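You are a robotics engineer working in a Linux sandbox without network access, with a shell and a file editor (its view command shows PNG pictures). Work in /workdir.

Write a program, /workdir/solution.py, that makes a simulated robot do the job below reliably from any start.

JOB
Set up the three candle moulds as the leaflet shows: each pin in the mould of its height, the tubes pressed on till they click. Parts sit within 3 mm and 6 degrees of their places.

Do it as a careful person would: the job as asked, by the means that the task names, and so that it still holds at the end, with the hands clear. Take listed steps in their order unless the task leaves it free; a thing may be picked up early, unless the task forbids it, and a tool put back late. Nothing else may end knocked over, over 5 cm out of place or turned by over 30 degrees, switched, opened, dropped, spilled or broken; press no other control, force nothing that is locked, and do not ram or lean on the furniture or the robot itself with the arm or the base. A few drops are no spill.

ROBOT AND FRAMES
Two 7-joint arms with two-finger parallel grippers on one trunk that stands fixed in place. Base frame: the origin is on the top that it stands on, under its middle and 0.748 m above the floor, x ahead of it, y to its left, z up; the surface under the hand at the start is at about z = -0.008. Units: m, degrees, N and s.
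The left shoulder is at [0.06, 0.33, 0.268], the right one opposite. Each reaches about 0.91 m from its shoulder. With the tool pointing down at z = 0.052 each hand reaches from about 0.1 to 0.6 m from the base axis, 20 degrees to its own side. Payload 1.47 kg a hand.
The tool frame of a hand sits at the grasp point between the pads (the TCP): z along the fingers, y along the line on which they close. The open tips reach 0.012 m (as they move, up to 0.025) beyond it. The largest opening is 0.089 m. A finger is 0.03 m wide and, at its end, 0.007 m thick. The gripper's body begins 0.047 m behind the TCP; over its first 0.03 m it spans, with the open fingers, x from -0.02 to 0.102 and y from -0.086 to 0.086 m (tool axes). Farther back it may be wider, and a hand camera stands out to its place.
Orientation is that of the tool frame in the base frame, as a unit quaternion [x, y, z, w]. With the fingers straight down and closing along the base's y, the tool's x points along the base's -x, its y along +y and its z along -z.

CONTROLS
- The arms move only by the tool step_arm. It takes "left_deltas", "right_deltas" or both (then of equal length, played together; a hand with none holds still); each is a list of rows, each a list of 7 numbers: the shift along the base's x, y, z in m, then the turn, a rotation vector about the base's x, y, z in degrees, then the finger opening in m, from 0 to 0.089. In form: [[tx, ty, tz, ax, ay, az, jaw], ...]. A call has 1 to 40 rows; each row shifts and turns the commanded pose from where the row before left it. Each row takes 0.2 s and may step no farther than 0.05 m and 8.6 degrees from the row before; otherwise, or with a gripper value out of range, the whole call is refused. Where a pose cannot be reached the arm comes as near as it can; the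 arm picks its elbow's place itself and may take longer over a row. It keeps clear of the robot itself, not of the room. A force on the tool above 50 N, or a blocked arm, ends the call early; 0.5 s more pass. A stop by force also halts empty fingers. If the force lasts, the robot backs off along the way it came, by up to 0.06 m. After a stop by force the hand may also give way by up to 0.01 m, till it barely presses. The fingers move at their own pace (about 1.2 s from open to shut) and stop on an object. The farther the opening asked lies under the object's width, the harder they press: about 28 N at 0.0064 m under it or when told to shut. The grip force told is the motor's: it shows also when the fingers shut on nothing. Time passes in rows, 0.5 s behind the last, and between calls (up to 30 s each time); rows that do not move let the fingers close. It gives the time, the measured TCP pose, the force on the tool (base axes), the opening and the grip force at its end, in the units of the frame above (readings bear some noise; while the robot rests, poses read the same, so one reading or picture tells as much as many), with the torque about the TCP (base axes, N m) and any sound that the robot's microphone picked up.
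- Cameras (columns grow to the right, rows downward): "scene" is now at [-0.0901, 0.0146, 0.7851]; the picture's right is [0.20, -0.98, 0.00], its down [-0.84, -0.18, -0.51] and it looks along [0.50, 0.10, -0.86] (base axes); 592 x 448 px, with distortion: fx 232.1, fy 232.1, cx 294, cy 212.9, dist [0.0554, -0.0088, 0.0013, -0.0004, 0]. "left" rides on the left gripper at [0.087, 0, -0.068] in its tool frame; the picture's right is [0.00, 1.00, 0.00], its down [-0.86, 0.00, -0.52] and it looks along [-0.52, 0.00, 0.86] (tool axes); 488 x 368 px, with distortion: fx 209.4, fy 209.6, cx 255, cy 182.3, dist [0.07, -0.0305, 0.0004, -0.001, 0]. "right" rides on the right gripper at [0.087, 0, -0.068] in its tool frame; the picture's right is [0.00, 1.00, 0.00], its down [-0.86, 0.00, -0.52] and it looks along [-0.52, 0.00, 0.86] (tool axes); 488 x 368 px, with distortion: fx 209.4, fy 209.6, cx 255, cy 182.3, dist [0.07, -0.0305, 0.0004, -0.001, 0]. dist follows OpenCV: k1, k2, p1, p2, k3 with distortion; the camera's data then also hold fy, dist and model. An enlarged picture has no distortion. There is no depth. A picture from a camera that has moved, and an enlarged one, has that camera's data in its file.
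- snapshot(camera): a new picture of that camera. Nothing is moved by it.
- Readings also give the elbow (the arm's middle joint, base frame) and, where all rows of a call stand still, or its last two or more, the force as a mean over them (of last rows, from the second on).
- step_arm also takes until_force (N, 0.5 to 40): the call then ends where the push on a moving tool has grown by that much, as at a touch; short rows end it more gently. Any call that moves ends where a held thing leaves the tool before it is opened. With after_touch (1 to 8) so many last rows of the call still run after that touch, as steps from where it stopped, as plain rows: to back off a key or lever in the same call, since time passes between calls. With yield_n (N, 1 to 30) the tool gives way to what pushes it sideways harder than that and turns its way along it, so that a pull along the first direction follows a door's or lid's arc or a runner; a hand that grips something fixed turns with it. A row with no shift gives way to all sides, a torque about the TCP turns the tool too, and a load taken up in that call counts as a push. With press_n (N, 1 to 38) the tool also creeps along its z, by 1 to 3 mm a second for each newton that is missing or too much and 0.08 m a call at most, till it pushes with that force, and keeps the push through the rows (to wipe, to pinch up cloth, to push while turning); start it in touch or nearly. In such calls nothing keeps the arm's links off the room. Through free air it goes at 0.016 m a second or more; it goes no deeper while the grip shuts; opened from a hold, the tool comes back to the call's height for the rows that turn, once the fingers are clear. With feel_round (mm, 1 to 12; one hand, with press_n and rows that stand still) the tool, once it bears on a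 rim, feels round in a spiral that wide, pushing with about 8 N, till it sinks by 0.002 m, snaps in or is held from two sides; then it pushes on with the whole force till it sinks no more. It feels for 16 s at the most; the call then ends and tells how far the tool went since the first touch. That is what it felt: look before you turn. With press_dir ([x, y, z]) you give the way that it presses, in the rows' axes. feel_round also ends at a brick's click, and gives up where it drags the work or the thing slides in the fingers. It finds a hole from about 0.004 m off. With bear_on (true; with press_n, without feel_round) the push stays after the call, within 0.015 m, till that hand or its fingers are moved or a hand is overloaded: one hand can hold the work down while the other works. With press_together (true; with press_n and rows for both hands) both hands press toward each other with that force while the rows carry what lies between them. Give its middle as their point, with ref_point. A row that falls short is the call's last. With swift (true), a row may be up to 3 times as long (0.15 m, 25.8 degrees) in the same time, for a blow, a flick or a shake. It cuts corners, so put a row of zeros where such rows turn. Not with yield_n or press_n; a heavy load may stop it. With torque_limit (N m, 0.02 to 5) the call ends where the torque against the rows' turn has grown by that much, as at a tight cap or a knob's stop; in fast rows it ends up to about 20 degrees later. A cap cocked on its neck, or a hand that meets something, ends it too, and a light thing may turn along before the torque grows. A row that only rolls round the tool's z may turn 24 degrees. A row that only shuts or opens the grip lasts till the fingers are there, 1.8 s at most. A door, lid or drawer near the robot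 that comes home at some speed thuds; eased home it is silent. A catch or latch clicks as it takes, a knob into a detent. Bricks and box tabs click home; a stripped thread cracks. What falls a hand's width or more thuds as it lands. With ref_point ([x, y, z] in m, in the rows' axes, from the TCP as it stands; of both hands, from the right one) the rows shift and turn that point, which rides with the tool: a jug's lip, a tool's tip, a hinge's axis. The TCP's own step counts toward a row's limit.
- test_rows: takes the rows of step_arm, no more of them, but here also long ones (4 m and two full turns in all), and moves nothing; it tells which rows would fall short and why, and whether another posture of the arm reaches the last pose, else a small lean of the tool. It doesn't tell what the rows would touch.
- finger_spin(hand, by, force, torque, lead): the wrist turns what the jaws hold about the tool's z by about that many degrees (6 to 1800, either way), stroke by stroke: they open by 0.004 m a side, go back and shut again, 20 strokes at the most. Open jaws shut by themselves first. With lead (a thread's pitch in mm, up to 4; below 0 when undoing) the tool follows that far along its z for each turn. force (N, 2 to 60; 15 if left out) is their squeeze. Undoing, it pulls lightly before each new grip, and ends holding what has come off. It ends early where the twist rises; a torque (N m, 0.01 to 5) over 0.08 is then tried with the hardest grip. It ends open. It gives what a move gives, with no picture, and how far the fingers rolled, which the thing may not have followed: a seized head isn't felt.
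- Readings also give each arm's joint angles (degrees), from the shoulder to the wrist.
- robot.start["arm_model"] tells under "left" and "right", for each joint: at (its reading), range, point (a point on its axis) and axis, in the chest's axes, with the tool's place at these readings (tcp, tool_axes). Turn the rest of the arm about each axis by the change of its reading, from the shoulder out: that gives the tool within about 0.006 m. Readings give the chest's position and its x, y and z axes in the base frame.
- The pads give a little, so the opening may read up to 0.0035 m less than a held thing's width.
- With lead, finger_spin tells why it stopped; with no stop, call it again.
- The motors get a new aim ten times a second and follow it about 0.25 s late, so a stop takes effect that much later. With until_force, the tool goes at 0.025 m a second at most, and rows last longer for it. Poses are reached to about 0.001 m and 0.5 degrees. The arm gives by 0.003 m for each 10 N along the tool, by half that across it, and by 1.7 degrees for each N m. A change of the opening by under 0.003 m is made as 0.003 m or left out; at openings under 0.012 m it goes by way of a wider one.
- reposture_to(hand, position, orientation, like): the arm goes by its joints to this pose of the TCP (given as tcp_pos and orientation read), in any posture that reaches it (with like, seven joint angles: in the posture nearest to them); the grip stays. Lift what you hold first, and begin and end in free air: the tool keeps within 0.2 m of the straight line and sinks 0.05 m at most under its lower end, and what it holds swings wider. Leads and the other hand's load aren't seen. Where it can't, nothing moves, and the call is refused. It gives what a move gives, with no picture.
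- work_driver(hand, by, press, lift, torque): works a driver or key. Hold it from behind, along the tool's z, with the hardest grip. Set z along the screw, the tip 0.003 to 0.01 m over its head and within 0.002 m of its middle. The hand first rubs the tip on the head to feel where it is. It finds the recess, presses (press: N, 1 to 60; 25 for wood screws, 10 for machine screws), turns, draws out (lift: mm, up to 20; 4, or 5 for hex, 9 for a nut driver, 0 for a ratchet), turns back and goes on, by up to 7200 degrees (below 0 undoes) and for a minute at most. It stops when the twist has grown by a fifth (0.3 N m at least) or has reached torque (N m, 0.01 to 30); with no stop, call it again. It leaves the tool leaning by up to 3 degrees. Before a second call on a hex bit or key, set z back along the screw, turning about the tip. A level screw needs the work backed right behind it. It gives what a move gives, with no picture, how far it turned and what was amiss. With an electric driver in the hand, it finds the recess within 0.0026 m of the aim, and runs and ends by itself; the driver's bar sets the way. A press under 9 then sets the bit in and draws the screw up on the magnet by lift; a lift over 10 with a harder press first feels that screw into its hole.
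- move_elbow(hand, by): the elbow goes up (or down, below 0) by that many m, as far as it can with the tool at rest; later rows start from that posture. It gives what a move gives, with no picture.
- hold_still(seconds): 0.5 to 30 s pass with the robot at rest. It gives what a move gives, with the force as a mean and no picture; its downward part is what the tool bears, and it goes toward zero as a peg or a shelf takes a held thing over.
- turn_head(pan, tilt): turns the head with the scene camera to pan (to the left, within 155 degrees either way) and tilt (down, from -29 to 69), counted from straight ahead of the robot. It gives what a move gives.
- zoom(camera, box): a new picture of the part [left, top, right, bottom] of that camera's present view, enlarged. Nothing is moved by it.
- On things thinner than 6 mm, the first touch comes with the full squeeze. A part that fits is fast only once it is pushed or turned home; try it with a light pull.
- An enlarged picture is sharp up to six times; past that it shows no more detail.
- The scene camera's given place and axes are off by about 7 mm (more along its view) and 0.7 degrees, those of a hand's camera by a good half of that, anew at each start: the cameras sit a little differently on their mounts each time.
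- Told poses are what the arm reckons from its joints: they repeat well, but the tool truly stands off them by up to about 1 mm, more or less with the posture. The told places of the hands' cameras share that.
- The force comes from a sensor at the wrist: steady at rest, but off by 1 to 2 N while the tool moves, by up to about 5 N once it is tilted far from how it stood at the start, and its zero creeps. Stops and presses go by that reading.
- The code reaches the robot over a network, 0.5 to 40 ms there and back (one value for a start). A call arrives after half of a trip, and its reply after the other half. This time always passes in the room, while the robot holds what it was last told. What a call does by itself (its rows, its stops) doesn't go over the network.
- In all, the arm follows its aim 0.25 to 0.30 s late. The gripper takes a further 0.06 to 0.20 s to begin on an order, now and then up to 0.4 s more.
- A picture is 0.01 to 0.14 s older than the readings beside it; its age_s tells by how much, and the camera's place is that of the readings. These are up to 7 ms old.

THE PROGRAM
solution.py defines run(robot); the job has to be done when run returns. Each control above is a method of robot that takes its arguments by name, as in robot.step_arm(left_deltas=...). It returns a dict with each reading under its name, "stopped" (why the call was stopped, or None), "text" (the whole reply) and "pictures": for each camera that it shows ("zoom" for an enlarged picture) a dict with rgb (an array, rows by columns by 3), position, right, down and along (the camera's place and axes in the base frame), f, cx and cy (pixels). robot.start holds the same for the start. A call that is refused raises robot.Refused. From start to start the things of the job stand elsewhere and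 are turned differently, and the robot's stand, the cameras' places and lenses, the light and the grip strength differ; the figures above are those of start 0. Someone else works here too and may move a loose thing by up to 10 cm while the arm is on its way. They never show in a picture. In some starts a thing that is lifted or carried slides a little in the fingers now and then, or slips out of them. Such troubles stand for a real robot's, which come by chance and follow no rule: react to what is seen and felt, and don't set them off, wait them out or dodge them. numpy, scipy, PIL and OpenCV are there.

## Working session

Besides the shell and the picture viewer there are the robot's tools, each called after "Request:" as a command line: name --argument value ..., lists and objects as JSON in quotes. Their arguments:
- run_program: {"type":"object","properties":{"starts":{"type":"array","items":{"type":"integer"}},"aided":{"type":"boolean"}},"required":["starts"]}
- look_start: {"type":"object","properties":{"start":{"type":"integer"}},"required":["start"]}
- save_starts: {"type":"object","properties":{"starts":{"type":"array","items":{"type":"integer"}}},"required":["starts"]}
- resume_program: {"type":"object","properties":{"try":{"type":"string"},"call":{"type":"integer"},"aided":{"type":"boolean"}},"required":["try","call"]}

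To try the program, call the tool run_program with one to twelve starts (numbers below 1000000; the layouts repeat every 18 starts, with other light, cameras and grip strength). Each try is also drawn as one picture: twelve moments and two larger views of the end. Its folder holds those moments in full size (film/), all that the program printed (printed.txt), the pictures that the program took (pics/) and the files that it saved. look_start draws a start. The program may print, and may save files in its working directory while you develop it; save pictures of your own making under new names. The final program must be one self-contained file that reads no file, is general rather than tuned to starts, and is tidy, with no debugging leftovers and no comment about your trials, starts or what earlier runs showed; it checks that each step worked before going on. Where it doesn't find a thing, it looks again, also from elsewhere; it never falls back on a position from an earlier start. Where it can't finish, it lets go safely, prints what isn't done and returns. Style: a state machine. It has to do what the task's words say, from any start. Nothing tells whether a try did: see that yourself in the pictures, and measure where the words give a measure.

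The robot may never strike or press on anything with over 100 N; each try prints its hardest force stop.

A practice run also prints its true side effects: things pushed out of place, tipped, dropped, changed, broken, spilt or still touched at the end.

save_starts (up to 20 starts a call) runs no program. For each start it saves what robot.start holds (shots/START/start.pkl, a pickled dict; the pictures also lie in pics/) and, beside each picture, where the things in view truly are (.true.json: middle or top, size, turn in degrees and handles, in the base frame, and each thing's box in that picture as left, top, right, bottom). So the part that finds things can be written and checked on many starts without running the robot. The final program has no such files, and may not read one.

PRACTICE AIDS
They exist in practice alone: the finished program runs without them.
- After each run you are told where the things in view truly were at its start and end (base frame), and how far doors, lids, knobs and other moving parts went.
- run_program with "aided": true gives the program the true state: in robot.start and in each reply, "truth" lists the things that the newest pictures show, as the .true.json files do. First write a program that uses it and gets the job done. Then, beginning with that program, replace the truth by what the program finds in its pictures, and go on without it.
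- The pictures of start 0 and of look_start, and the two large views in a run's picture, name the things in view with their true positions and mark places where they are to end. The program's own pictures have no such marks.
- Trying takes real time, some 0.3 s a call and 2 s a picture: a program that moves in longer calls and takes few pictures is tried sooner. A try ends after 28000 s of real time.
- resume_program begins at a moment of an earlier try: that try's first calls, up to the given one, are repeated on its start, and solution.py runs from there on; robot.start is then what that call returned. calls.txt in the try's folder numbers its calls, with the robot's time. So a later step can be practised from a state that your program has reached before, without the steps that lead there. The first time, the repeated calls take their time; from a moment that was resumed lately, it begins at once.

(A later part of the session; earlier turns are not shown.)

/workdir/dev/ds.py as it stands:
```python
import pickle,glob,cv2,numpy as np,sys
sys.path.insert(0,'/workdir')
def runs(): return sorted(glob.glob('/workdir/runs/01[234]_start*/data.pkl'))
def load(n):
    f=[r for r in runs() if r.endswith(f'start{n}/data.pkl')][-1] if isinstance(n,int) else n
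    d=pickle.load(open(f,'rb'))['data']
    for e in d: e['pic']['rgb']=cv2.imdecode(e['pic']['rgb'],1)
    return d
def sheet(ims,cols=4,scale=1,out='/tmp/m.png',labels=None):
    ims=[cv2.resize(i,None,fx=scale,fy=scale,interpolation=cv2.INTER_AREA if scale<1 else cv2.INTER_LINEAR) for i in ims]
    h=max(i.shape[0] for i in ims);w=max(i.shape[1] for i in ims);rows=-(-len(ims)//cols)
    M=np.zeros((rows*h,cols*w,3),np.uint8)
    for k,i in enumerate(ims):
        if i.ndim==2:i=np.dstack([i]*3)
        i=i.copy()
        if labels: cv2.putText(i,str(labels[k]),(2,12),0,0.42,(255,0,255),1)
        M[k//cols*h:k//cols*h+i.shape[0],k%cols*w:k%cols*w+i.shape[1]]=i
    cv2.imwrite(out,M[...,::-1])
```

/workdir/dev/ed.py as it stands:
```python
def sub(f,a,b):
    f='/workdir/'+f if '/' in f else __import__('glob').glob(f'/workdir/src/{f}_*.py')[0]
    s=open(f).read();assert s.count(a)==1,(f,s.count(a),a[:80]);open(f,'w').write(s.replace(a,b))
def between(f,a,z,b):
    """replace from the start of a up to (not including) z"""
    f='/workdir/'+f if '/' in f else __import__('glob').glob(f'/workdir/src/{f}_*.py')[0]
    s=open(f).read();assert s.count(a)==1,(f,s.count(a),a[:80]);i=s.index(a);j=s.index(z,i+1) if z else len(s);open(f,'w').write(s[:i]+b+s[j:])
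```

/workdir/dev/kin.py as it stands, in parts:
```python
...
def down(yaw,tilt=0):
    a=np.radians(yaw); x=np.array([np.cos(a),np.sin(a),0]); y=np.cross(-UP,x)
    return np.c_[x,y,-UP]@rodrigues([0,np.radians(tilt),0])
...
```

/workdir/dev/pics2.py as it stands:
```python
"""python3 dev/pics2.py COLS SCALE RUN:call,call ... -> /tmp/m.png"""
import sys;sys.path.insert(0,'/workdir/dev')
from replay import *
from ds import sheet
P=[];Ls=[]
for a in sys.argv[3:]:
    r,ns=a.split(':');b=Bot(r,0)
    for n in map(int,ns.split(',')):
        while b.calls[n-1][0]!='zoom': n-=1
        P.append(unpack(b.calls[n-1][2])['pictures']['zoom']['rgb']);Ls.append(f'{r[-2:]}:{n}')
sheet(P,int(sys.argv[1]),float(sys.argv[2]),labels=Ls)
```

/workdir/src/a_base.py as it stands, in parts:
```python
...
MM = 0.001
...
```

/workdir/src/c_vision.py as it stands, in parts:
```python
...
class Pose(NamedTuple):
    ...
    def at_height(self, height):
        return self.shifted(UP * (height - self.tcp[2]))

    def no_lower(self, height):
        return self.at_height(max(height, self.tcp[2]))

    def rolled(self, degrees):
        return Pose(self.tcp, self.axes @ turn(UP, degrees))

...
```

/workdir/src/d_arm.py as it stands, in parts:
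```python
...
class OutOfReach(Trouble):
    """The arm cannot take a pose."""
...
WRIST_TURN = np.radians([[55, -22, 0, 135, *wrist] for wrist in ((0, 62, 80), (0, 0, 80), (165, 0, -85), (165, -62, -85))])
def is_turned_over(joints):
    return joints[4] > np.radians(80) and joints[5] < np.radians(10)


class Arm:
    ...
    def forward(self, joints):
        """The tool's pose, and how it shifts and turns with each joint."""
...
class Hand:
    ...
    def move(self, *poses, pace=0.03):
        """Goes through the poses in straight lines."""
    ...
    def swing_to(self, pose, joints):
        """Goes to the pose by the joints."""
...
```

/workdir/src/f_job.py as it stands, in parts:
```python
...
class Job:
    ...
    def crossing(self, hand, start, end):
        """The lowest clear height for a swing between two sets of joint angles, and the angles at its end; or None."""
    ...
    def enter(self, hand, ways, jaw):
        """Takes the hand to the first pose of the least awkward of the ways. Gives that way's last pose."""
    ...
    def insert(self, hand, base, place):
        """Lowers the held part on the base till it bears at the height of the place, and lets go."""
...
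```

```bash
cd /workdir; for d in runs/036_*; do echo $d $(grep ^END $d/log.txt); done; cat dev/L; dev/L 036_start97 250 300 190
```

```text
runs/036_start100 END plug0[0 0]z0t0 plug1[0 0]z0t0 plug2[0 0]z0t0 pin0[0 0]z0t0 pin1[0 0]z0t0 pin2[0 0]z0t0 tube0[0 0]z0t180 tube1[0 0]z0t0 tube2[0 0]z0t180 cap0[-1 0]z-0t0y-1 cap1[-1 -1]z0t0y0 cap2[-1 0]z0t0y0
runs/036_start101 END plug0[0 0]z-0t0 plug1[0 1]z-0t0 plug2[0 0]z-0t0 pin0[0 0]z-0t0 pin1[0 1]z-0t0 pin2[1 1]z-0t0 tube0[0 0]z1t0 tube1[0 1]z1t0 tube2[0 0]z1t0 cap0[0 0]z-0t0y0 cap1[0 1]z0t0y0 cap2[0 0]z0t0y0
runs/036_start102 END plug0[-1 0]z0t0 plug1[0 0]z0t0 plug2[0 1]z-1t0 pin0[-1 0]z-1t0 pin1[-1 0]z-1t0 pin2[0 1]z-1t0 tube0[-1 0]z-1t0 tube1[0 0]z-1t0 tube2[0 1]z-1t180 cap0[-1 -1]z-1t0y1 cap1[ 0 -1]z-0t0y0 cap2[-1 1]z0t0y-1
runs/036_start84 END plug0[0 0]z0t0 plug1[0 0]z0t0 plug2[0 0]z-1t0 pin0[0 0]z-1t0 pin1[0 0]z-1t0 pin2[0 1]z-1t0 tube0[0 0]z-1t0 tube1[0 0]z-1t0 tube2[0 0]z-1t0 cap0[0 0]z-1t0y0 cap1[0 0]z-0t0y0 cap2[0 1]z0t0y1
runs/036_start91 END plug0[-1 0]z-0t0 plug1[-1 -1]z-0t0 plug2[-1 0]z-0t0 pin0[-1 0]z-0t0 pin1[-1 -1]z-0t0 pin2[-1 0]z-0t0 tube0[-1 0]z-0t180 tube1[-1 -1]z-0t0 tube2[-1 0]z-0t0 cap0[-1 0]z-0t0y0 cap1[-1 -1]z-0t0y1 cap2[-1 0]z-0t0y0
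runs/036_start92 END plug0[-1 0]z0t0 plug1[0 0]z0t0 plug2[0 1]z0t0 pin0[-1 0]z0t0 pin1[0 0]z0t0 pin2[0 1]z0t0 tube0[-1 0]z0t180 tube1[0 0]z0t0 tube2[0 1]z0t0 cap0[0 0]z1t0y0 cap1[-1 1]z0t0y-1 cap2[0 1]z1t0y0
runs/036_start97 END plug0[0 0]z0t0 plug1[0 0]z0t0 plug2[0 0]z0t0 pin0[0 0]z0t0 pin1[1 0]z0t0 pin2[0 0]z0t0 tube0[0 0]z0t180 tube1[0 0]z0t0 tube2[0 0]z0t0 cap0[0 0]z0t0y-1 cap1[1 0]z0t0y0 cap2[0 0]z1t0y0
runs/036_start98 END plug0[0 1]z0t0 plug1[0 1]z0t0 plug2[0 1]z0t0 pin0[0 1]z0t0 pin1[0 1]z0t0 pin2[0 0]z0t0 tube0[0 1]z0t180 tube1[0 1]z0t0 tube2[0 1]z0t0 cap0[-1 1]z-0t0y-1 cap1[1 1]z-0t0y1 cap2[-1 -1]z-0t0y-1
#!/bin/sh
# dev/L RUN FROM TO : log lines between two call numbers
awk -v a=$2 -v b=$3 '{if($1 ~ /^#/){n=substr($1,2)+0} if(n>=a&&n<=b&&!($2=="zoom"&&NF==3))print}' $(ls -d /workdir/runs/*$1 | tail -1)/log.txt | sed 's/  */ /g; s/\[ /[/g; s/, / /g' | cut -c1-${4:-170}
 #250 454.6 r step [244.7 60.5 122.9] yaw 60 F [0.1 -0.1 -0.1] w 50.0/0 
 #251 456.4 r step [244.4 60.1 124.1] yaw 60 F [0.2 -0.2 -0.2] w 50.0/0 
 #253 459.3 r repo [244.2 60.2 123.7] yaw 160 [53 1 12 134 0 45 -96] F [0.1 0.0 0.0] w 50.0/0 
 study medium tube [244.2 60.9 40.4] tilt 0.3 sc 0.86 err [0.2 -0.1 0.4] ttilt 0
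== PICK ('tube' 2) t 459.3 cpu 73
 grasp cost 1.25 spare 16
 #255 464.8 r repo [377.3 -322.9 142.7] yaw -33 [2 -23 -1 154 0 49 34] F [0.5 0.2 -0.2] w 50.0/0 
 #256 465.8 r step [377.3 -322.8 142.7] yaw -33 F [0.4 0.2 -0.1] w 60.8/0 
 sight large tube [379.2 -285.7 17.3] tilt 90.8 sc 0.66 err [0.2 0.3 -0.7] ttilt 90 moved [-11.5 5.2 0.3]
 sight medium cap [283.6 -266.8 1.4] tilt 2.6 sc 0.52 err [-0.4 0.2 -0.6] ttilt 0 spinerr 19.7 moved [0.2 0.3 -0.2]
 sight small cap [278.2 -345.4 0.7] tilt 3.5 sc 0.52 err [-0.8 0.6 -1.3] ttilt 0 spinerr -3.6 moved [-0.5 0.9 -0. ]
 grasp cost 1.19 spare 16
 #258 468.7 r repo [366. -317.9 77.5] yaw -112 [1 -15 1 161 0 34 115] F [0.3 0.0 0.0] w 60.8/0 
 sight large tube [379.7 -284.8 17.4] tilt 90.0 sc 0.76 err [0.7 1.2 -0.6] ttilt 90 moved [0.4 0.9 0.1]
 sight large tube [379.3 -285.8 18. ] tilt 90.4 sc 0.72 err [0.3 0.2 -0. ] ttilt 90 moved [-0.3 -1. 0.6]
 grasp cost 1.19 spare 16
 #260 472.4 r step? [367.1 -316.6 47.5] yaw -112 F [0.2 0.5 1.7] w 61.2/0 TOUCH 
 #261 473.1 r step [366.1 -316.8 50.9] yaw -112 F [0.3 0.2 -0.1] w 60.8/0 
 #262 474.1 r step [366.1 -317.8 93.3] yaw -112 F [0.3 0.3 0.0] w 60.8/0 
PRINT Setback in PICK: the fingers did not get round the large tube.
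== LET_GO ('tube' 2) t 474.1 cpu 74
 #263 475.7 r step [366.6 -317.4 200. ] yaw -112 F [0.2 0.1 -0.2] w 60.8/0 
== PICK ('tube' 2) t 475.7 cpu 74
 grasp cost 1.55 spare 16
 #264 481.0 r repo [347.3 -561.9 331.1] yaw 59 [-130 12 100 100 -11 106 -86] F [-0.6 1.1 -0.5] w 60.8/0 
 #265 485.7 l repo [278.6 17.2 257.5] yaw -142 [54 -22 1 135 0 62 -87] F [-0.2 0.3 0.7] w 50.0/0 
 #266 488.8 l repo [278.8 17.1 258. ] yaw -23 [53 -22 2 135 1 62 31] F [-0.1 -0.2 0.7] w 50.0/0 
 #267 491.5 l repo [370.2 -307.6 143. ] yaw -32 [63 62 2 36 -2 82 32] F [-0.3 0.2 0.6] w 50.0/0 
 #268 492.7 l step [370.3 -307.6 143.6] yaw -32 F [-0.4 0.2 0.7] w 60.8/0 
 sight large tube [379.1 -286.5 17.7] tilt 89.9 sc 0.66 err [0.1 -0.5 -0.3] ttilt 90 moved [-0.3 -0.7 -0.3]
 sight medium cap [284. -267.2 1.2] tilt 2.2 sc 0.62 err [-0. -0.2 -0.8] ttilt 0 spinerr -2.3 moved [0.4 -0.3 -0.2]
 sight large cap [289.4 -188.9 1.5] tilt 2.0 sc 0.59 err [1.4 -0.9 -0.5] ttilt 0 spinerr -1.2 moved [1.2 -0.2 -0.1]
 sight small cap [278.2 -345.4 0.6] tilt 3.2 sc 0.56 err [-0.8 0.6 -1.4] ttilt 0 spinerr -3.8 moved [-0. 0. -0.1]
 grasp cost 1.55 spare 16
 #270 495.6 l repo [369.7 -308.8 78.5] yaw -113 [63 62 2 46 -2 72 -48] F [-0.4 0.0 0.8] w 60.8/0 
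 sight large tube [378.8 -286.3 17.7] tilt 90.6 sc 0.75 err [-0.2 -0.3 -0.3] ttilt 90 moved [-0.3 0.2 -0. ]
 sight large tube [378.9 -286.2 17.2] tilt 90.6 sc 0.71 err [-0.1 -0.2 -0.8] ttilt 90 moved [0.2 0.1 -0.4]
 grasp cost 1.55 spare 16
 #272 500.0 l step? [369.7 -308.1 33.2] yaw -112 F [-0.4 -0.3 1.2] w 60.8/0 
 #273 501.9 l step [369.8 -308.5 33.7] yaw -113 F [-0.5 1.1 3.1] w 44.8/28 
 #274 503.3 l step [369.9 -307.6 62.3] yaw -113 F [-0.3 0.0 -0.4] w 44.8/27 
== HAND_OVER ('tube' 2) t 503.3 cpu 76
 load large tube [379.7 -284.6 45.2] tilt 90.2 sc 0.81 err [-0.3 0.4 -0.8] ttilt 90 in tool [14.4 -0.2 17. ] [-57.3 -0.1]
 #276 504.4 r step [347.2 -561.8 330.8] yaw 59 F [-0.7 1.1 -0.5] w 64.8/0 
 #277 506.1 l step [369.6 -306.8 86.7] yaw -113 F [0.1 0.3 -0.3] w 44.8/28 
 #278 REFUSED reposture_to [0.33 -0.099 0.141] [52. 3. 2. 138. 90. 25. 63.] it found no way there; nothing moved
PRINT Setback in HAND_OVER: a swing of the left arm was refused.
== LET_GO ('tube' 2) t 506.1 cpu 76
 #279 507.4 l step [366.1 -308.4 81.7] yaw -120 F [0.2 0.0 -0.2] w 44.8/27 
 #280 508.9 l step [366.6 -308.1 82.4] yaw -120 F [-0.2 0.2 -0.1] w 44.8/27 
 #281 513.4 l step? [366.9 -309.1 33.6] yaw -120 F [0.2 0.6 0.8] w 44.8/28 TOUCH 
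 release 8.5 high
 #282 514.6 l step [366.9 -309.1 33.5] yaw -120 F [0.2 0.6 0.1] w 60.4/0 
 #283 515.6 l step [366.1 -307.9 82.9] yaw -120 F [0.1 0.7 0.0] w 60.8/0 
 #284 517.0 l step [365.9 -307.3 171.3] yaw -120 F [-0.1 0.2 0.4] w 60.8/0 {'left hand out of reach approached as far as the arm can': 'row 4 (row 4: the arm is stretched; short by 0.03 m an
PRINT Setback in LET_GO: the left arm fell short.
== PICK ('tube' 2) t 517.0 cpu 76
 grasp cost 1.71 spare 16
 #285 520.2 l repo [380.8 -285.5 141.8] yaw -20 [62 54 0 51 0 76 42] F [0.2 0.0 0.1] w 60.8/0 
 sight large tube [379.4 -288.5 16.4] tilt 90.2 sc 0.69 err [-0.6 -0.5 -1.6] ttilt 90 moved [-0.2 -0.8 0. ]
 sight medium cap [283.9 -266.9 1. ] tilt 2.1 sc 0.60 err [-0.1 0.1 -1. ] ttilt 0 spinerr -2.2 moved [-0.1 0.3 -0.2]
 sight large cap [289.3 -188.7 1.4] tilt 2.0 sc 0.62 err [1.3 -0.7 -0.6] ttilt 0 spinerr -0.9 moved [-0.1 0.3 -0.1]
 sight small cap [278.1 -345.1 0.6] tilt 3.0 sc 0.61 err [-0.9 0.9 -1.4] ttilt 0 spinerr 11.8 moved [-0.1 0.4 -0. ]
 grasp cost 1.71 spare 16
 #287 523.1 l repo [380.8 -285.9 76.3] yaw 60 [63 56 -1 56 1 67 122] F [-0.1 0.6 0.6] w 60.8/0 
 sight large tube [378.9 -289.5 16.6] tilt 90.4 sc 0.77 err [-1.1 -1.5 -1.4] ttilt 90 moved [-0.5 -1. 0.1]
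 sight large tube [379.4 -288.8 17.2] tilt 89.7 sc 0.73 err [-0.6 -0.8 -0.8] ttilt 90 moved [0.5 0.7 0.6]
 grasp cost 1.70 spare 16
 #289 527.5 l step? [381.1 -286.7 33.6] yaw 60 F [-0.3 0.1 0.9] w 60.8/0 
 #290 529.2 l step [381.1 -286.5 33.5] yaw 60 F [-0.5 0.6 1.4] w 44.8/27 
 #291 530.6 l step [380.6 -286.5 63.2] yaw 60 F [-0.7 0.7 -0.5] w 44.8/27 
== HAND_OVER ('tube' 2) t 530.6 cpu 78
 load large tube [379.4 -289.1 46.8] tilt 89.9 sc 0.77 err [-0.6 -1.1 -1.2] ttilt 90 in tool [36.4 0.6 16.5] [-57.3 -0.4]
 #293 532.4 l step [381.2 -286.1 87.1] yaw 60 F [-0.4 0.3 -0.2] w 44.8/27 
 #294 536.0 l repo [330.1 -100. 141.4] yaw 90 [51 3 3 138 90 24 63] F [-0.2 0.2 0.9] w 44.8/27 
 #295 539.6 r repo [328.8 -220.8 239.9] yaw -0 [15 -41 -22 157 34 67 -17] F [-0.8 0.8 -1.3] w 64.8/0 
 #296 540.6 r step [329.8 -192.7 211.7] yaw -0 F [-0.6 0.9 -0.9] w 64.8/0 
 #297 541.7 l hold [330.1 -99.8 141.2] yaw 90 F [-0.2 0.1 0.8] w 44.8/28 
 load large tube [330.4 -113.2 131.8] tilt 45.0 sc 0.68 err [0.4 -0.2 -0.2] ttilt 45 in tool [36.4 0.4 16.1] [-57.3 -0.1]
 #299 542.8 r step [329.9 -167.5 185.5] yaw -0 F [-0.7 0.8 -1.1] w 64.8/0 
 #300 543.9 l hold [330.1 -99.8 141.2] yaw 90 F [-0.2 0.1 0.9] w 44.8/27 
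```

```bash
cd /workdir && python3 - <<'E'
import sys;sys.path.insert(0,'dev')
from ed import *
between('f','    def swing_over(self','    def enter(self','''    def swing_by(self, hand, stops, goal, joints):
        """Goes up, across by way of the stops' joint angles, and down."""
        route = [hand.joints, *stops, joints]
        crossings = [self.crossing(hand, *leg) for leg in zip(route, route[1:])]
        if not all(crossings):
            raise OutOfReach(f"the {hand.side} hand has no clear way to {goal.tcp.round(2)}")
        for pose, (height, end) in zip([*(hand.arm.forward(stop)[0] for stop in stops), goal], crossings):
            if height > hand.pose.tcp[2] + 4 * MM:
                hand.move(hand.pose.at_height(height))
            hand.swing_to(pose.no_lower(height - 4 * MM), end)
        if hand.pose.tcp[2] > goal.tcp[2] + 2 * MM:
            hand.move(goal)

    def swing_over(self, hand, goal, joints):
        """Swings straight to the goal, or else by way of the middle of the table, where the hand is rolled."""
        try:
            self.swing_by(hand, [], goal, joints)
        except OutOfReach:
            station = WRIST_TURN[-1 if is_turned_over(joints) else 0]
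            self.swing_by(hand, [np.r_[station[:6], end[6]] for end in (hand.joints, joints)], goal, joints)

''')
E
dev/L 036_start101 370 392 190; echo ...; dev/L 036_start101 505 560 190
```

```text
 sight small cap [280.1 -237.9 9.1] tilt 1.7 sc 0.66 err [0.1 0.1 0.1] ttilt 0 spinerr -1.1 moved [-0.4 0.4 -0. ]
 sight medium cap [281.8 -161.2 8.9] tilt 1.1 sc 0.63 err [-0.2 0.8 -0.1] ttilt 0 spinerr -0.1 moved [-0.3 0.9 -0.1]
 grasp cost 1.47 spare 16
 #371 683.7 r repo [280.4 -237.8 73.8] yaw 60 [23 -31 0 174 0 37 -37] F [0.5 -1.3 -0.4] w 59.5/0 
 sight small cap [280.2 -238.8 9.2] tilt 1.5 sc 0.74 err [0.2 -0.8 0.2] ttilt 0 spinerr -0.6 moved [0.1 -0.8 0.2]
 sight small cap [280.6 -238.2 10.1] tilt 1.3 sc 0.72 err [0.6 -0.2 1.1] ttilt 0 spinerr -0.7 moved [0.4 0.6 0.9]
 grasp cost 1.39 spare 16
 #373 686.0 r step [280.5 -237.8 74. ] yaw 60 F [0.5 -1.3 -0.3] w 59.5/0 
 #374 690.0 r step? [280.1 -238.1 30.1] yaw 60 F [0.6 -1.5 -0.5] w 59.5/0 
 #375 691.8 r step [280.2 -238.1 30.2] yaw 60 F [0.5 -1.4 -0.2] w 42.2/27 
 #376 693.2 r step [280. -238.3 60. ] yaw 60 F [0.0 -1.2 -0.8] w 42.2/28 
== MOUNT ('cap' 0) t 693.2 cpu 92
 #377 694.7 r step [280.5 -238.7 84.7] yaw 60 F [0.8 -0.6 -0.8] [0.11 0.11 0.01] w 42.2/27 
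 #378 696.6 r repo [193.8 180.5 160.6] yaw 80 [73 15 3 110 -1 55 -4] F [0.9 -0.9 -1.2] [0.15 0.11 0.0] w 41.6/26 
 #380 699.5 r repo [195. 179.4 160.8] yaw -20 [76 14 -1 110 0 55 95] F [1.0 -1.4 -0.8] [0.23 0.14 0.01] w 41.6/26 
 sight small tube [165.2 214.9 41.8] tilt 0.3 sc 0.80 err [0.2 -0.1 0.8] ttilt 0 moved [-0.1 0.7 0.1]
 pin small pin [166.7 216.2 49.9] tilt 4.5 sc -0.03 err [1.7 3.2 0.9] ttilt 3
 #382 701.1 r repo [165.2 215.8 140.8] yaw -48 [79 21 0 104 0 54 127] F [0.7 -1.0 -0.5] [0.19 0.08 0.01] w 41.6/26 
 load small cap [165.1 216.2 120.6] tilt 0.8 sc 0.67 err [0.1 0.2 0.6] ttilt 0 spinerr -0.5 in tool [-0.3 -0.1 27.8] [0.4 0. ]
 sight small tube [165.3 215.3 41.7] tilt 0.2 sc 0.76 err [0.3 0.3 0.7] ttilt 0 moved [0.1 1.1 0.1]
 #384 703.0 r step? [166.1 214.8 118.3] yaw -52 F [0.4 -1.0 -0.5] [0.16 0.04 0.0] w 41.6/27 
 load small cap [165.9 214.9 98.4] tilt 1.4 sc 0.65 err [-0.1 -0.1 1.4] ttilt 1 spinerr -0.9 in tool [-0.3 -0.1 27.6] [-0.8 -0.1]
 sight small tube [165.1 215.1 41.8] tilt 0.2 sc 0.79 err [0.1 0.1 0.8] ttilt 0 moved [-0.2 -0.2 0. ]
 #386 706.3 r step? [168.3 219.2 102.8] yaw -52 F [0.6 -1.1 0.5] [0.17 0.07 0.01] w 41.6/27 TOUCH 
 #387 707.2 r step [168.1 218.2 122.1] yaw -52 F [0.1 -1.0 -0.6] [0.18 0.01 0.0] w 41.6/26 
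PRINT Setback in MOUNT: the small cap has missed its pin.
== LET_GO ('cap' 0) t 707.2 cpu 93
 #388 708.1 r step [168.3 218.1 151.4] yaw -52 F [0.3 -1.3 -0.7] w 41.6/26 
 #389 710.3 r repo [280.5 -238.7 147.1] yaw -60 [22 -45 1 167 1 57 82] F [0.6 -1.0 -0.6] w 41.6/26 
 #390 711.4 r step [281. -238.4 76.5] yaw -60 F [0.3 -0.7 -0.7] w 41.6/26 
 #391 712.2 r step [280.8 -238.5 76.3] yaw -60 F [0.8 -1.2 -1.0] w 41.6/26 
 #392 716.2 r step? [281.3 -238.4 30.1] yaw -60 F [0.1 -0.9 0.4] w 41.6/26 TOUCH 
 release -56.1 high
...
 #505 883.8 r step [159.6 212.7 94.6] yaw -33 F [0.9 -1.0 2.0] [0.22 0.12 0.02] w 41.9/26 
 #506 884.7 r step [159.6 212.4 94.5] yaw -33 F [1.0 -0.5 3.0] [0.23 0.19 0.02] w 41.9/26 
 #507 885.7 r step [158.3 211.6 94.5] yaw -33 F [0.7 -0.9 1.7] [0.27 0.14 0.02] w 41.9/26 
 #508 886.6 r step [158.4 212. 94.4] yaw -33 F [1.0 -1.5 3.2] [0.22 0.13 0.02] w 41.9/26 
 #509 887.5 r step [157.3 211.1 94.4] yaw -33 F [0.6 -1.0 2.0] [0.22 0.1 0.01] w 41.9/26 
 #510 888.5 r step [157.4 211. 94.3] yaw -33 F [0.8 -1.1 2.0] [0.21 0.12 0.01] w 41.9/26 
 #511 889.4 r step [156.3 210.6 94.4] yaw -33 F [0.9 -1.4 3.3] [0.27 0.17 0.02] w 41.9/26 
 #512 890.4 r step [156.1 210.7 94.4] yaw -33 F [0.9 -1.6 2.1] [0.26 0.14 0.02] w 41.9/26 
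 #513 891.3 r step [155.2 210.3 94.2] yaw -33 F [1.2 -1.6 1.8] [0.19 0.12 0.01] w 41.9/26 
 #514 892.2 r step [155.4 210.6 94.1] yaw -33 F [1.4 -1.8 3.5] [0.15 0.09 0.02] w 41.9/26 
 #515 893.2 r step [154.9 209.4 94.4] yaw -33 F [1.3 -1.6 2.8] [0.16 0.1 0.01] w 41.9/26 
 #516 894.1 r step [154.6 208.3 94.2] yaw -33 F [1.2 -1.3 2.6] [0.18 0.13 0.02] w 41.9/26 
 #517 895.1 r step [154.1 208. 94.3] yaw -33 F [1.5 -1.2 2.5] [0.15 0.15 0.01] w 41.9/26 
 #518 896.0 r step [152.9 206.7 93.2] yaw -33 F [0.7 -1.5 0.5] [0.21 0.06 0.02] w 41.9/26 
 #519 897.0 r step [152.8 207. 93.1] yaw -33 F [0.4 -1.6 1.4] [0.22 0.09 0.02] w 41.9/27 
 #520 897.9 r step [152.7 206.2 93. ] yaw -33 F [0.3 -1.3 1.5] [0.22 0.12 0.02] w 41.9/26 
 #521 898.8 r step [152.8 206. 92.9] yaw -33 F [0.0 -1.1 1.5] [0.25 0.14 0.02] w 41.9/26 
 #522 899.6 r step [153.1 204.6 93. ] yaw -33 F [-0.1 -0.9 0.9] [0.2 0.08 0.02] w 41.9/26 
 #523 900.7 r step? [152.9 205. 92.9] yaw -33 F [0.8 -1.5 1.0] [0.18 0.06 0.01] w 41.9/26 TOUCH 
 #524 901.5 r step [152.9 205. 97.1] yaw -33 F [1.0 -1.2 -0.9] [0.22 0.13 0.01] w 41.9/26 
 load small cap [152.4 205.5 78.2] tilt 1.8 sc 0.66 err [-0.6 0.5 1.2] ttilt 1 spinerr -0.9 in tool [-0.5 -0. 26.6] [-1.7 -0.3]
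 sight small tube NOT SEEN moved 
 #526 904.5 r step? [164.8 214.5 94.6] yaw -32 F [0.8 -1.4 -0.6] [0.21 0.09 0.02] w 41.9/26 TOUCH 
 #527 905.4 r step [165.2 214.3 94.5] yaw -32 F [0.4 -0.9 1.5] [0.2 0.2 0.02] w 41.9/26 
 #528 906.4 r step [165.7 214.3 94.3] yaw -32 F [0.5 -0.9 2.8] [0.23 0.19 0.02] w 41.9/26 
 #529 907.3 r step [165.2 214.4 94.3] yaw -32 F [1.1 -1.1 2.0] [0.24 0.12 0.01] w 41.9/26 
 #530 908.3 r step [165.3 214.3 94.3] yaw -32 F [1.0 -1.2 1.9] [0.23 0.1 0.01] w 41.9/26 
 #531 909.2 r step [166.1 214.4 94.2] yaw -32 F [1.4 -1.4 3.6] [0.16 0.11 0.01] w 41.9/26 
 #532 910.1 r step [165.6 213.9 94.4] yaw -32 F [1.0 -0.3 1.8] [0.26 0.1 0.0] w 41.9/26 
 #533 911.1 r step [166.5 214. 94. ] yaw -32 F [1.5 -0.9 3.3] [0.17 0.14 0.02] w 41.9/26 
 #534 912.0 r step [166.1 213.5 94.2] yaw -32 F [1.2 -0.1 1.7] [0.24 0.13 -0.01] w 41.9/26 
 #535 913.0 r step [165.9 213.7 94.1] yaw -32 F [1.8 -1.0 3.2] [0.15 0.17 0.02] w 41.9/26 
 #536 913.9 r step [165.2 213.3 94.4] yaw -32 F [1.3 0.0 1.4] [0.24 0.16 -0.01] w 41.9/26 
 #537 914.8 r step [165.3 213.7 94.2] yaw -32 F [1.4 -0.1 2.5] [0.29 0.14 0.0] w 41.9/26 
 #538 915.8 r step [165.2 214. 94. ] yaw -32 F [1.6 -1.0 3.4] [0.19 0.12 0.02] w 41.9/27 
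 #539 916.7 r step [165.1 214. 93.9] yaw -32 F [1.5 -0.9 3.2] [0.2 0.12 0.02] w 41.9/26 
 #540 917.7 r step [165.1 213.3 94.2] yaw -32 F [1.1 -0.3 1.7] [0.27 0.11 0.0] w 41.9/26 
 #541 918.6 r step [165.6 213.8 93.9] yaw -32 F [1.4 -0.8 2.8] [0.26 0.14 0.01] w 41.9/26 
 #542 919.5 r step [165.6 213.7 93.9] yaw -32 F [1.5 -0.9 2.8] [0.27 0.15 0.02] w 41.9/26 
 #543 920.5 r step [165.6 213.7 93.9] yaw -32 F [1.5 -0.8 2.8] [0.26 0.15 0.02] w 41.9/25 
 #544 921.4 r step [164.9 214. 93.8] yaw -32 F [1.2 -0.7 1.8] [0.28 0.11 0.0] w 41.9/26 
 #545 922.4 r step [165.4 214.4 93.9] yaw -32 F [1.5 -2.0 4.3] [0.09 0.17 0.04] w 41.9/26 
 #546 923.3 r step [164.7 214.5 93.7] yaw -32 F [1.3 -1.0 2.6] [0.19 0.13 0.02] w 41.9/26 
 #547 924.2 r step [165.4 213.7 94. ] yaw -32 F [1.1 0.0 2.0] [0.22 0.09 0.01] w 41.9/26 
 #548 925.2 r step [165.3 213.7 93.9] yaw -32 F [1.1 -0.1 2.0] [0.22 0.1 0.01] w 41.9/26 
 #549 926.1 r step [165.3 213.7 93.9] yaw -32 F [1.0 -0.1 2.0] [0.23 0.09 0.0] w 41.9/26 
 #550 927.1 r step [166.9 213.6 93.8] yaw -32 F [1.0 -0.5 2.8] [0.29 0.08 0.01] w 41.9/26 
 #551 927.8 r step [167. 212.7 93.9] yaw -32 F [1.1 -0.3 0.9] [0.26 0.13 0.01] w 41.9/26 
 #552 929.0 r step? [167.8 213.6 93.6] yaw -32 F [0.9 -0.6 0.6] [0.21 0.08 0.01] w 41.9/27 TOUCH 
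 #553 929.8 r step [167.3 212.9 97.5] yaw -32 F [0.5 -0.6 -1.1] [0.14 0.04 0.01] w 41.9/26 
 load small cap [166.5 213.6 79. ] tilt 0.2 sc 0.68 err [-0.5 0.6 1. ] ttilt 1 spinerr -0.1 in tool [-0.4 -0.1 26.2] [-1.4 -0.2]
 sight small tube [163.5 215.1 42.1] tilt 0.6 sc 0.64 err [0.5 1.1 0.1] ttilt 3 moved [-0.5 0.4 0.1]
 #555 930.6 r step [167.4 212.8 117.7] yaw -32 F [0.5 -1.4 -1.1] [0.23 0.06 0.01] w 41.9/26 
PRINT Setback in MOUNT: the small cap does not go home.
== LET_GO ('cap' 0) t 930.6 cpu 126
 #556 931.8 r step [167.7 212.1 149.8] yaw -32 F [0.6 -1.4 -1.2] w 41.9/26 
 #557 933.9 r repo [280.6 -239.1 146.8] yaw -30 [22 -44 0 167 0 57 52] F [1.0 -1.1 -1.1] w 41.9/26 
 #558 935.1 r step [280.8 -238.1 74.5] yaw -30 F [0.6 -1.2 -1.0] w 41.9/26 
 #559 935.8 r step [281. -238.1 74.7] yaw -30 F [0.9 -1.3 -1.1] w 41.9/26 
 #560 939.9 r step? [281.8 -237.3 28.9] yaw -30 F [1.2 -1.4 -0.6] w 41.9/26 TOUCH 
 release -55.9 high
```

```bash
cd /workdir && grep -n "==\|snap" runs/036_start101/log.txt | cut -c1-120 | sed -n '18,70p'; dev/L 036_start101 462 504 190
```

```text
342:== PICK ('pin', 2) t 418.4 cpu 61
360:== MOUNT ('pin', 2) t 434.3 cpu 63
374:== VERIFY ('pin', 2) t 445.3 cpu 64
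381:== PICK ('tube', 1) t 451.1 cpu 66
401:== MOUNT ('tube', 1) t 475.0 cpu 68
415:== PRESS ('tube', 1) t 490.1 cpu 69
423:  #266 500.9 r step [255.1 185.  106.2] yaw 105  F [-1.8, -4.6, 19.4]  w 32.3/3  {'heard': 'snap'}
426:== VERIFY ('tube', 1) t 502.5 cpu 69
433:== PICK ('tube', 2) t 508.2 cpu 72
450:== MOUNT ('tube', 2) t 527.0 cpu 74
464:== PRESS ('tube', 2) t 541.4 cpu 74
473:  #298 554.1 r step [343.8 153.1 121.7] yaw -15  F [0.4, -1.1, 1.9]  w 38.4/0 row 2 (right hand): the held thing lef
476:== VERIFY ('tube', 2) t 555.8 cpu 74
483:== PICK ('tube', 0) t 561.5 cpu 77
502:== HAND_OVER ('tube', 0) t 581.9 cpu 78
523:== MOUNT ('tube', 0) t 603.3 cpu 78
541:== PRESS ('tube', 0) t 630.4 cpu 79
547:  #351 640.1 l step [165.4 213.6  90.6] yaw -60  F [-0.5, 2.4, 18.6]  w 30.1/3  {'heard': 'snap'}
550:== VERIFY ('tube', 0) t 642.6 cpu 80
564:== PICK ('cap', 0) t 662.6 cpu 87
583:== MOUNT ('cap', 0) t 693.2 cpu 92
602:== LET_GO ('cap', 0) t 707.2 cpu 93
612:== PICK ('cap', 1) t 719.9 cpu 98
629:== MOUNT ('cap', 1) t 741.0 cpu 103
653:== VERIFY ('cap', 1) t 758.9 cpu 104
659:== PICK ('cap', 2) t 763.5 cpu 110
674:== MOUNT ('cap', 2) t 785.6 cpu 114
698:== VERIFY ('cap', 2) t 804.1 cpu 116
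704:== PICK ('cap', 0) t 808.6 cpu 120
720:== MOUNT ('cap', 0) t 829.9 cpu 125
835:== LET_GO ('cap', 0) t 930.6 cpu 126
845:== PICK ('cap', 0) t 943.7 cpu 128
861:== MOUNT ('cap', 0) t 962.5 cpu 132
885:== VERIFY ('cap', 0) t 984.6 cpu 134
891:== FINAL_CHECK ('cap', 0) t 989.0 cpu 136
892:== VERIFY ('cap', 1) t 989.0 cpu 136
900:== FINAL_CHECK ('cap', 1) t 997.0 cpu 139
901:== VERIFY ('cap', 2) t 997.0 cpu 139
907:== FINAL_CHECK ('cap', 2) t 1003.3 cpu 142
908:== WITHDRAW ('cap', 2) t 1003.3 cpu 142
 #462 841.0 r repo [165.2 215.5 140.7] yaw -38 [80 21 -1 104 0 55 116] F [1.1 -1.3 -0.6] [0.23 0.15 0.01] w 41.9/26 
 load small cap [164.2 216.1 121.1] tilt 0.6 sc 0.67 err [-0.8 0.1 0.1] ttilt 0 spinerr -0.2 in tool [-1.2 0.2 27.3] [0.5 -0.2]
 sight small tube [165.2 214.9 41.8] tilt 0.2 sc 0.80 err [0.2 -0.1 0.8] ttilt 0 moved [0.1 -0.2 0. ]
 #464 842.8 r step? [166.1 213.6 116.8] yaw -33 F [0.9 -1.1 -0.3] [0.19 0.11 0.02] w 41.9/26 
 load small cap [165.9 214.5 97.6] tilt 0.8 sc 0.64 err [-0.1 0.5 0.6] ttilt 1 spinerr -0.6 in tool [-0.8 -0.5 26.8] [-0.1 0.2]
 sight small tube [165.4 215.2 41.9] tilt 0.1 sc 0.78 err [0.4 0.2 0.9] ttilt 0 moved [0.1 0.2 0. ]
 #466 846.6 r step? [166. 215.3 97.7] yaw -32 F [1.1 -0.8 -0.5] [0.17 0.12 0.0] w 41.9/26 
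 load small cap [165.3 216. 78.3] tilt 0.5 sc 0.67 err [-0.7 1. 0.3] ttilt 0 spinerr -0.2 in tool [-0.9 -0.2 27. ] [-0.6 -0.2]
 sight small tube [164. 214.7 41.9] tilt 0.3 sc 0.52 err [-0. 0.7 -0.1] ttilt 3 moved [-1.4 -0.5 0.1]
 #468 848.6 r step? [165.5 213.7 94.4] yaw -33 F [0.8 -0.4 0.5] [0.19 0.12 0.01] w 41.9/26 TOUCH 
 #469 849.6 r step [165.7 213.9 94.3] yaw -33 F [1.0 -0.5 1.8] [0.17 0.13 0.01] w 41.9/26 
 #470 850.5 r step [165.6 213.9 94.3] yaw -33 F [0.9 -0.4 2.2] [0.17 0.12 0.01] w 41.9/26 
 #471 851.4 r step [165.8 214.5 94. ] yaw -33 F [1.4 -0.6 3.5] [0.13 0.11 0.02] w 41.9/27 
 #472 852.4 r step [165.3 214. 94.1] yaw -33 F [1.3 -0.4 3.7] [0.14 0.15 0.01] w 41.9/26 
 #473 853.3 r step [164.9 213.6 94.4] yaw -33 F [0.8 0.2 1.9] [0.19 0.17 0.0] w 41.9/26 
 #474 854.3 r step [164.2 213. 94.4] yaw -33 F [1.1 0.0 3.1] [0.15 0.18 0.01] w 41.9/27 
 #475 855.2 r step [164.3 212.9 94.4] yaw -33 F [1.2 0.0 3.1] [0.14 0.17 0.01] w 41.9/27 
 #476 856.1 r step [163.5 212.6 94.4] yaw -33 F [1.4 -0.5 3.1] [0.19 0.19 0.02] w 41.9/26 
 #477 857.1 r step [163.2 212.7 94.3] yaw -33 F [1.9 -1.2 3.5] [0.13 0.17 0.02] w 41.9/26 
 #478 858.0 r step [163.1 212.8 94.3] yaw -33 F [1.7 -1.2 3.3] [0.15 0.16 0.01] w 41.9/27 
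 #479 859.0 r step [162.8 212. 94.4] yaw -33 F [1.3 -0.8 3.0] [0.18 0.17 0.02] w 41.9/26 
 #480 859.9 r step [162.5 212.1 94.4] yaw -33 F [1.7 -1.4 3.3] [0.13 0.14 0.02] w 41.9/26 
 #481 860.8 r step [162.4 212.1 94.4] yaw -33 F [1.7 -1.2 3.2] [0.12 0.16 0.02] w 41.9/27 
 #482 861.8 r step [161.8 211.4 94.4] yaw -33 F [1.1 -0.5 1.8] [0.19 0.15 0.01] w 41.9/26 
 #483 862.7 r step [161.6 211.5 94.3] yaw -33 F [1.6 -1.4 3.2] [0.16 0.11 0.02] w 41.9/26 
 #484 863.7 r step [161.4 211.5 94.3] yaw -33 F [1.6 -1.3 3.3] [0.14 0.14 0.02] w 41.9/27 
 #485 864.6 r step [161.4 211.5 94.3] yaw -33 F [1.5 -1.4 3.2] [0.16 0.14 0.02] w 41.9/26 
 #486 865.5 r step [161.3 211.5 94.3] yaw -33 F [1.4 -1.4 3.3] [0.16 0.13 0.02] w 41.9/26 
 #487 866.5 r step [161.3 211.5 94.3] yaw -33 F [1.3 -1.4 3.2] [0.16 0.13 0.01] w 41.9/26 
 #488 867.4 r step [160.3 210.5 94.7] yaw -33 F [1.2 -1.2 1.7] [0.27 0.16 0.01] w 41.9/26 
 #489 868.4 r step [160.5 211.8 94.3] yaw -33 F [1.4 -1.3 2.7] [0.21 0.18 0.01] w 41.9/27 
 #490 869.3 r step [160. 211.8 94.3] yaw -33 F [1.8 -1.8 3.3] [0.19 0.18 0.01] w 41.9/26 
 #491 870.2 r step [159.8 212.5 93.9] yaw -33 F [2.0 -2.1 3.4] [0.12 0.14 0.02] w 41.9/26 
 #492 871.2 r step [159.3 212.3 94.1] yaw -33 F [1.6 -1.5 2.3] [0.13 0.14 0.02] w 41.9/26 
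 #493 871.9 r step [159.3 212. 94.2] yaw -33 F [1.0 -1.2 0.0] [0.21 0.14 0.02] w 41.9/26 
 #494 873.1 r step? [159.8 212.4 93.9] yaw -33 F [1.0 -0.9 -0.2] [0.14 0.13 0.01] w 41.9/26 TOUCH 
 #495 873.8 r step [158.8 211.9 97.4] yaw -33 F [0.6 -1.4 -1.0] [0.25 0.08 0.01] w 41.9/27 
 load small cap [157.6 212.8 77.9] tilt 0.8 sc 0.64 err [-0.4 0.8 -0.1] ttilt 0 spinerr -0.5 in tool [-1.2 -0.1 27.2] [-0.1 -0.3]
 sight small tube NOT SEEN moved 
 #497 876.3 r step? [164.5 214.6 94.7] yaw -33 F [0.6 -0.6 0.4] [0.22 0.09 0.01] w 41.9/27 TOUCH 
 #498 877.2 r step [164.6 214. 94.6] yaw -33 F [0.8 -0.2 1.5] [0.24 0.16 0.01] w 41.9/26 
 #499 878.1 r step [163.9 213.3 94.9] yaw -33 F [0.6 0.0 1.8] [0.23 0.13 0.0] w 41.9/26 
 #500 879.1 r step [164. 213.3 94.8] yaw -33 F [0.5 0.2 2.4] [0.26 0.13 0.0] w 41.9/27 
 #501 880.0 r step [163.5 213.2 94.8] yaw -33 F [0.7 0.4 2.8] [0.24 0.18 0.0] w 41.9/26 
 #502 881.0 r step [162.7 213.1 94.6] yaw -33 F [0.7 0.0 2.7] [0.26 0.17 0.0] w 41.9/26 
 #503 881.9 r step [161.6 212.7 94.6] yaw -33 F [0.8 -0.1 3.1] [0.25 0.18 0.0] w 41.9/26 
 #504 882.8 r step [160.6 213. 94.7] yaw -33 F [0.9 -0.9 2.1] [0.27 0.15 0.01] w 41.9/26 
```

```bash
cd /workdir && dev/L 036_start101 456 461 190; dev/L 036_start101 570 592 190; cat dev/track.py; python3 dev/track.py 036_start101 "short wick pin" "small mould plug" "small mould tube" | tail -40; python3 dev/pics2.py 3 1 036_start101:379,381,459,461,465,467
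```

```text
 #456 829.9 r step [283.9 -242.8 59.3] yaw -45 F [0.6 -1.2 -1.0] w 42.2/27 
== MOUNT ('cap' 0) t 829.9 cpu 125
 #457 831.3 r step [283.9 -243.1 84.4] yaw -45 F [0.7 -0.8 -0.6] [0.14 0.08 0.01] w 42.2/28 
 #458 834.0 r repo [195.5 178.7 160.5] yaw -25 [74 15 2 110 0 55 100] F [1.2 -1.0 -0.4] [0.18 0.16 0.02] w 42.2/27 
 #460 837.6 r repo [194.5 179.4 161.3] yaw 75 [73 15 3 110 -1 55 1] F [0.8 -1.1 -0.8] [0.2 0.1 0.01] w 42.2/27 
 sight small tube [165.5 215. 42.3] tilt 0.2 sc 0.79 err [0.5 0. 1.3] ttilt 0 moved [0.4 -0.1 0.5]
 pin small pin [167.3 216.3 49.8] tilt 4.9 sc 0.10 err [2.3 3.3 0.8] ttilt 3
 #570 959.3 r step? [280.4 -237.4 29.3] yaw -30 F [0.8 -1.3 -0.9] w 57.9/0 
 #571 961.2 r step [280.4 -237.4 29.4] yaw -30 F [0.9 -1.4 -0.8] w 41.9/28 
 #572 962.5 r step [280.2 -237.7 59.1] yaw -30 F [0.5 -1.3 -0.8] w 41.9/28 
== MOUNT ('cap' 0) t 962.5 cpu 132
 #573 963.9 r step [280.6 -237.6 83.6] yaw -30 F [0.9 -1.5 -1.2] [0.26 0.12 0.01] w 41.9/28 
 #574 966.7 r repo [195.3 178.9 160.3] yaw -30 [74 15 2 110 -1 56 106] F [1.1 -1.2 -0.8] [0.22 0.15 0.01] w 41.9/27 
 #576 970.3 r repo [194.4 179.9 161. ] yaw 70 [72 15 4 110 -1 55 6] F [0.3 -1.1 -1.0] [0.2 0.04 0.01] w 41.9/28 
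 sight small tube [164.7 215.1 42. ] tilt 0.3 sc 0.80 err [-0.3 0.1 1. ] ttilt 0 moved [1.2 0.1 -0. ]
 pin small pin [167.4 217.1 49.7] tilt 7.3 sc -0.06 err [1.4 1.1 0.7] ttilt 4
 #578 973.4 r repo [164.7 215.8 140.6] yaw -32 [78 21 1 104 -1 55 112] F [1.0 -0.7 -1.1] [0.13 0.13 0.01] w 41.6/27 
 load small cap [164.2 216.3 125.2] tilt 1.4 sc 0.67 err [-0.8 1.3 0.2] ttilt 0 spinerr 0.2 in tool [-0.9 -0.2 23.1] [1.6 0.3]
 sight small tube [164.7 215.2 42.1] tilt 0.2 sc 0.80 err [-0.3 0.2 1.1] ttilt 0 moved [1.2 0.2 0. ]
 #580 975.5 r step? [165.2 215.4 113.1] yaw -31 F [0.8 -0.9 -0.9] [0.16 0.1 0.01] w 41.6/27 
 load small cap [165.2 215.5 98. ] tilt 0.2 sc 0.65 err [-0.8 0.5 0. ] ttilt 2 spinerr 0.1 in tool [-0.7 -0.2 22.7] [1.4 0.2]
 sight small tube [164.8 215.2 42.1] tilt 0.1 sc 0.79 err [-0.2 0.2 1.1] ttilt 0 moved [0.1 0. 0. ]
 #582 979.7 r step? [164.2 214.8 93.3] yaw -31 F [0.8 -1.2 -0.4] [0.21 0.11 0.02] w 41.6/27 
 load small cap [164.6 214.6 78.9] tilt 1.9 sc 0.71 err [-0.4 0.6 0.9] ttilt 1 spinerr -0.8 in tool [0.2 -0.1 22.1] [-0.6 0.2]
 sight small tube [164.5 215.3 42.2] tilt 0.1 sc 0.76 err [-0.5 0.3 1.2] ttilt 0 moved [-0.3 0. 0.1]
 #584 982.3 r step? [165.2 215.7 81.2] yaw -30 F [0.4 -1.2 0.2] [0.17 0.06 0.0] w 41.6/28 TOUCH 
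 release 0.5 high
 #585 983.5 r step [165.2 215.6 81.1] yaw -30 F [0.6 -1.0 -0.5] [0.17 0.08 0.02] w 57.3/0 
 #586 984.6 r step [165.6 215.3 125.9] yaw -30 F [0.8 -1.5 -0.9] [0.25 0.11 0.0] w 57.3/0 
== VERIFY ('cap' 0) t 984.6 cpu 134
 #587 986.2 r repo [196.4 180.9 124.4] yaw -30 [74 18 1 112 0 50 105] F [0.8 -1.2 -1.3] w 57.3/0 
 #589 989.0 r repo [196. 181.2 124. ] yaw 70 [73 18 2 112 -1 50 6] F [1.0 -1.3 -0.8] w 57.3/0 
 study small cap [165.2 215.5 66. ] tilt 0.4 sc 0.78 err [0.2 0.5 -0. ] ttilt 0 spinerr 0.6
== FINAL_CHECK ('cap' 0) t 989.0 cpu 136
== VERIFY ('cap' 1) t 989.0 cpu 136
 #591 992.2 r step [196.2 181. 147.7] yaw 70 F [0.8 -1.4 -1.1] w 57.3/0 
 #592 993.4 r repo [254.4 185.6 144.7] yaw 90 [66 20 4 105 -2 55 -19] F [0.8 -1.3 -0.8] w 57.3/0 
"""track.py RUN name.. : when things moved (truth)"""
import sys;sys.path.insert(0,'dev')
from replay import *
b=Bot(sys.argv[1],0);last={}
for n,(m,k,r) in enumerate(b.calls):
    t=None if isinstance(r,str) else r.get('truth')
    for x in (t or []):
        if any(a in x['name'] for a in sys.argv[2:]):
            c=np.array(x['centre'])*1000;o=last.get(x['name'])
            if o is None or np.abs(c-o[0]).max()>4: print(n+1,x['name'],c,'tilt',x.get('tilt'),'yaw',x.get('yaw'),'prev seen',o and o[1]);last[x['name']]=[c,n+1]
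            last[x['name']][1]=n+1
1 small mould plug [375. 440.  13.] tilt 0 yaw -97.0 prev seen None
1 small mould tube [ 446. -320.   15.] tilt 90 yaw -67.0 prev seen None
10 short wick pin [261. 382.  36.] tilt 2 yaw -97.0 prev seen None
74 small mould plug [375. 440.  43.] tilt 0 yaw -97.0 prev seen 73
75 small mould plug [375. 439.  67.] tilt 0 yaw -97.0 prev seen 74
76 small mould plug [279.  16. 232.] tilt 5 yaw -147.0 prev seen 75
77 small mould plug [ 384. -132.  460.] tilt 67 yaw -146.0 prev seen 76
78 small mould plug [366. -73. 322.] tilt 67 yaw -146.0 prev seen 77
79 small mould plug [254. 178. 227.] tilt 15 yaw -137.0 prev seen 78
80 small mould plug [164. 217.  54.] tilt 0 yaw 143.0 prev seen 79
82 small mould plug [166. 215.  34.] tilt 0 yaw 144.0 prev seen 81
84 small mould plug [166. 215.  23.] tilt 0 yaw 144.0 prev seen 83
176 short wick pin [260. 382.  66.] tilt 0 yaw -97.0 prev seen 175
177 short wick pin [260. 382.  91.] tilt 0 yaw -97.0 prev seen 176
178 short wick pin [257. 178. 215.] tilt 14 yaw -144.0 prev seen 177
180 short wick pin [165. 217.  94.] tilt 0 yaw -98.0 prev seen 179
182 short wick pin [166. 215.  71.] tilt 0 yaw -98.0 prev seen 181
184 short wick pin [165. 215.  49.] tilt 0 yaw -99.0 prev seen 183
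317 small mould tube [ 446. -319.   46.] tilt 90 yaw -80.0 prev seen 316
320 small mould tube [ 446. -320.  121.] tilt 90 yaw -80.0 prev seen 319
321 small mould tube [330.  51. 146.] tilt 45 yaw -91.0 prev seen 320
335 small mould tube [281.  16. 227.] tilt 5 yaw -66.0 prev seen 334
336 small mould tube [ 387. -135.  458.] tilt 67 yaw -81.0 prev seen 335
337 small mould tube [370. -77. 320.] tilt 67 yaw -81.0 prev seen 336
338 small mould tube [255. 179. 223.] tilt 14 yaw -58.0 prev seen 337
339 small mould tube [164. 216. 137.] tilt 0 yaw -151.0 prev seen 338
341 small mould tube [166. 215.  63.] tilt 0 yaw -151.0 prev seen 340
343 small mould tube [165. 214.  42.] tilt 0 yaw -151.0 prev seen 342
474 short wick pin [160. 211.  50.] tilt 11 yaw -86.0 prev seen 473
488 small mould tube [160. 212.  44.] tilt 10 yaw -149.0 prev seen 487
511 short wick pin [155. 209.  52.] tilt 18 yaw -83.0 prev seen 510
526 short wick pin [160. 214.  51.] tilt 11 yaw -87.0 prev seen 525
555 short wick pin [166. 216.  49.] tilt 4 yaw -87.0 prev seen 554
555 small mould tube [165. 215.  41.] tilt 0 yaw -148.0 prev seen 554
```

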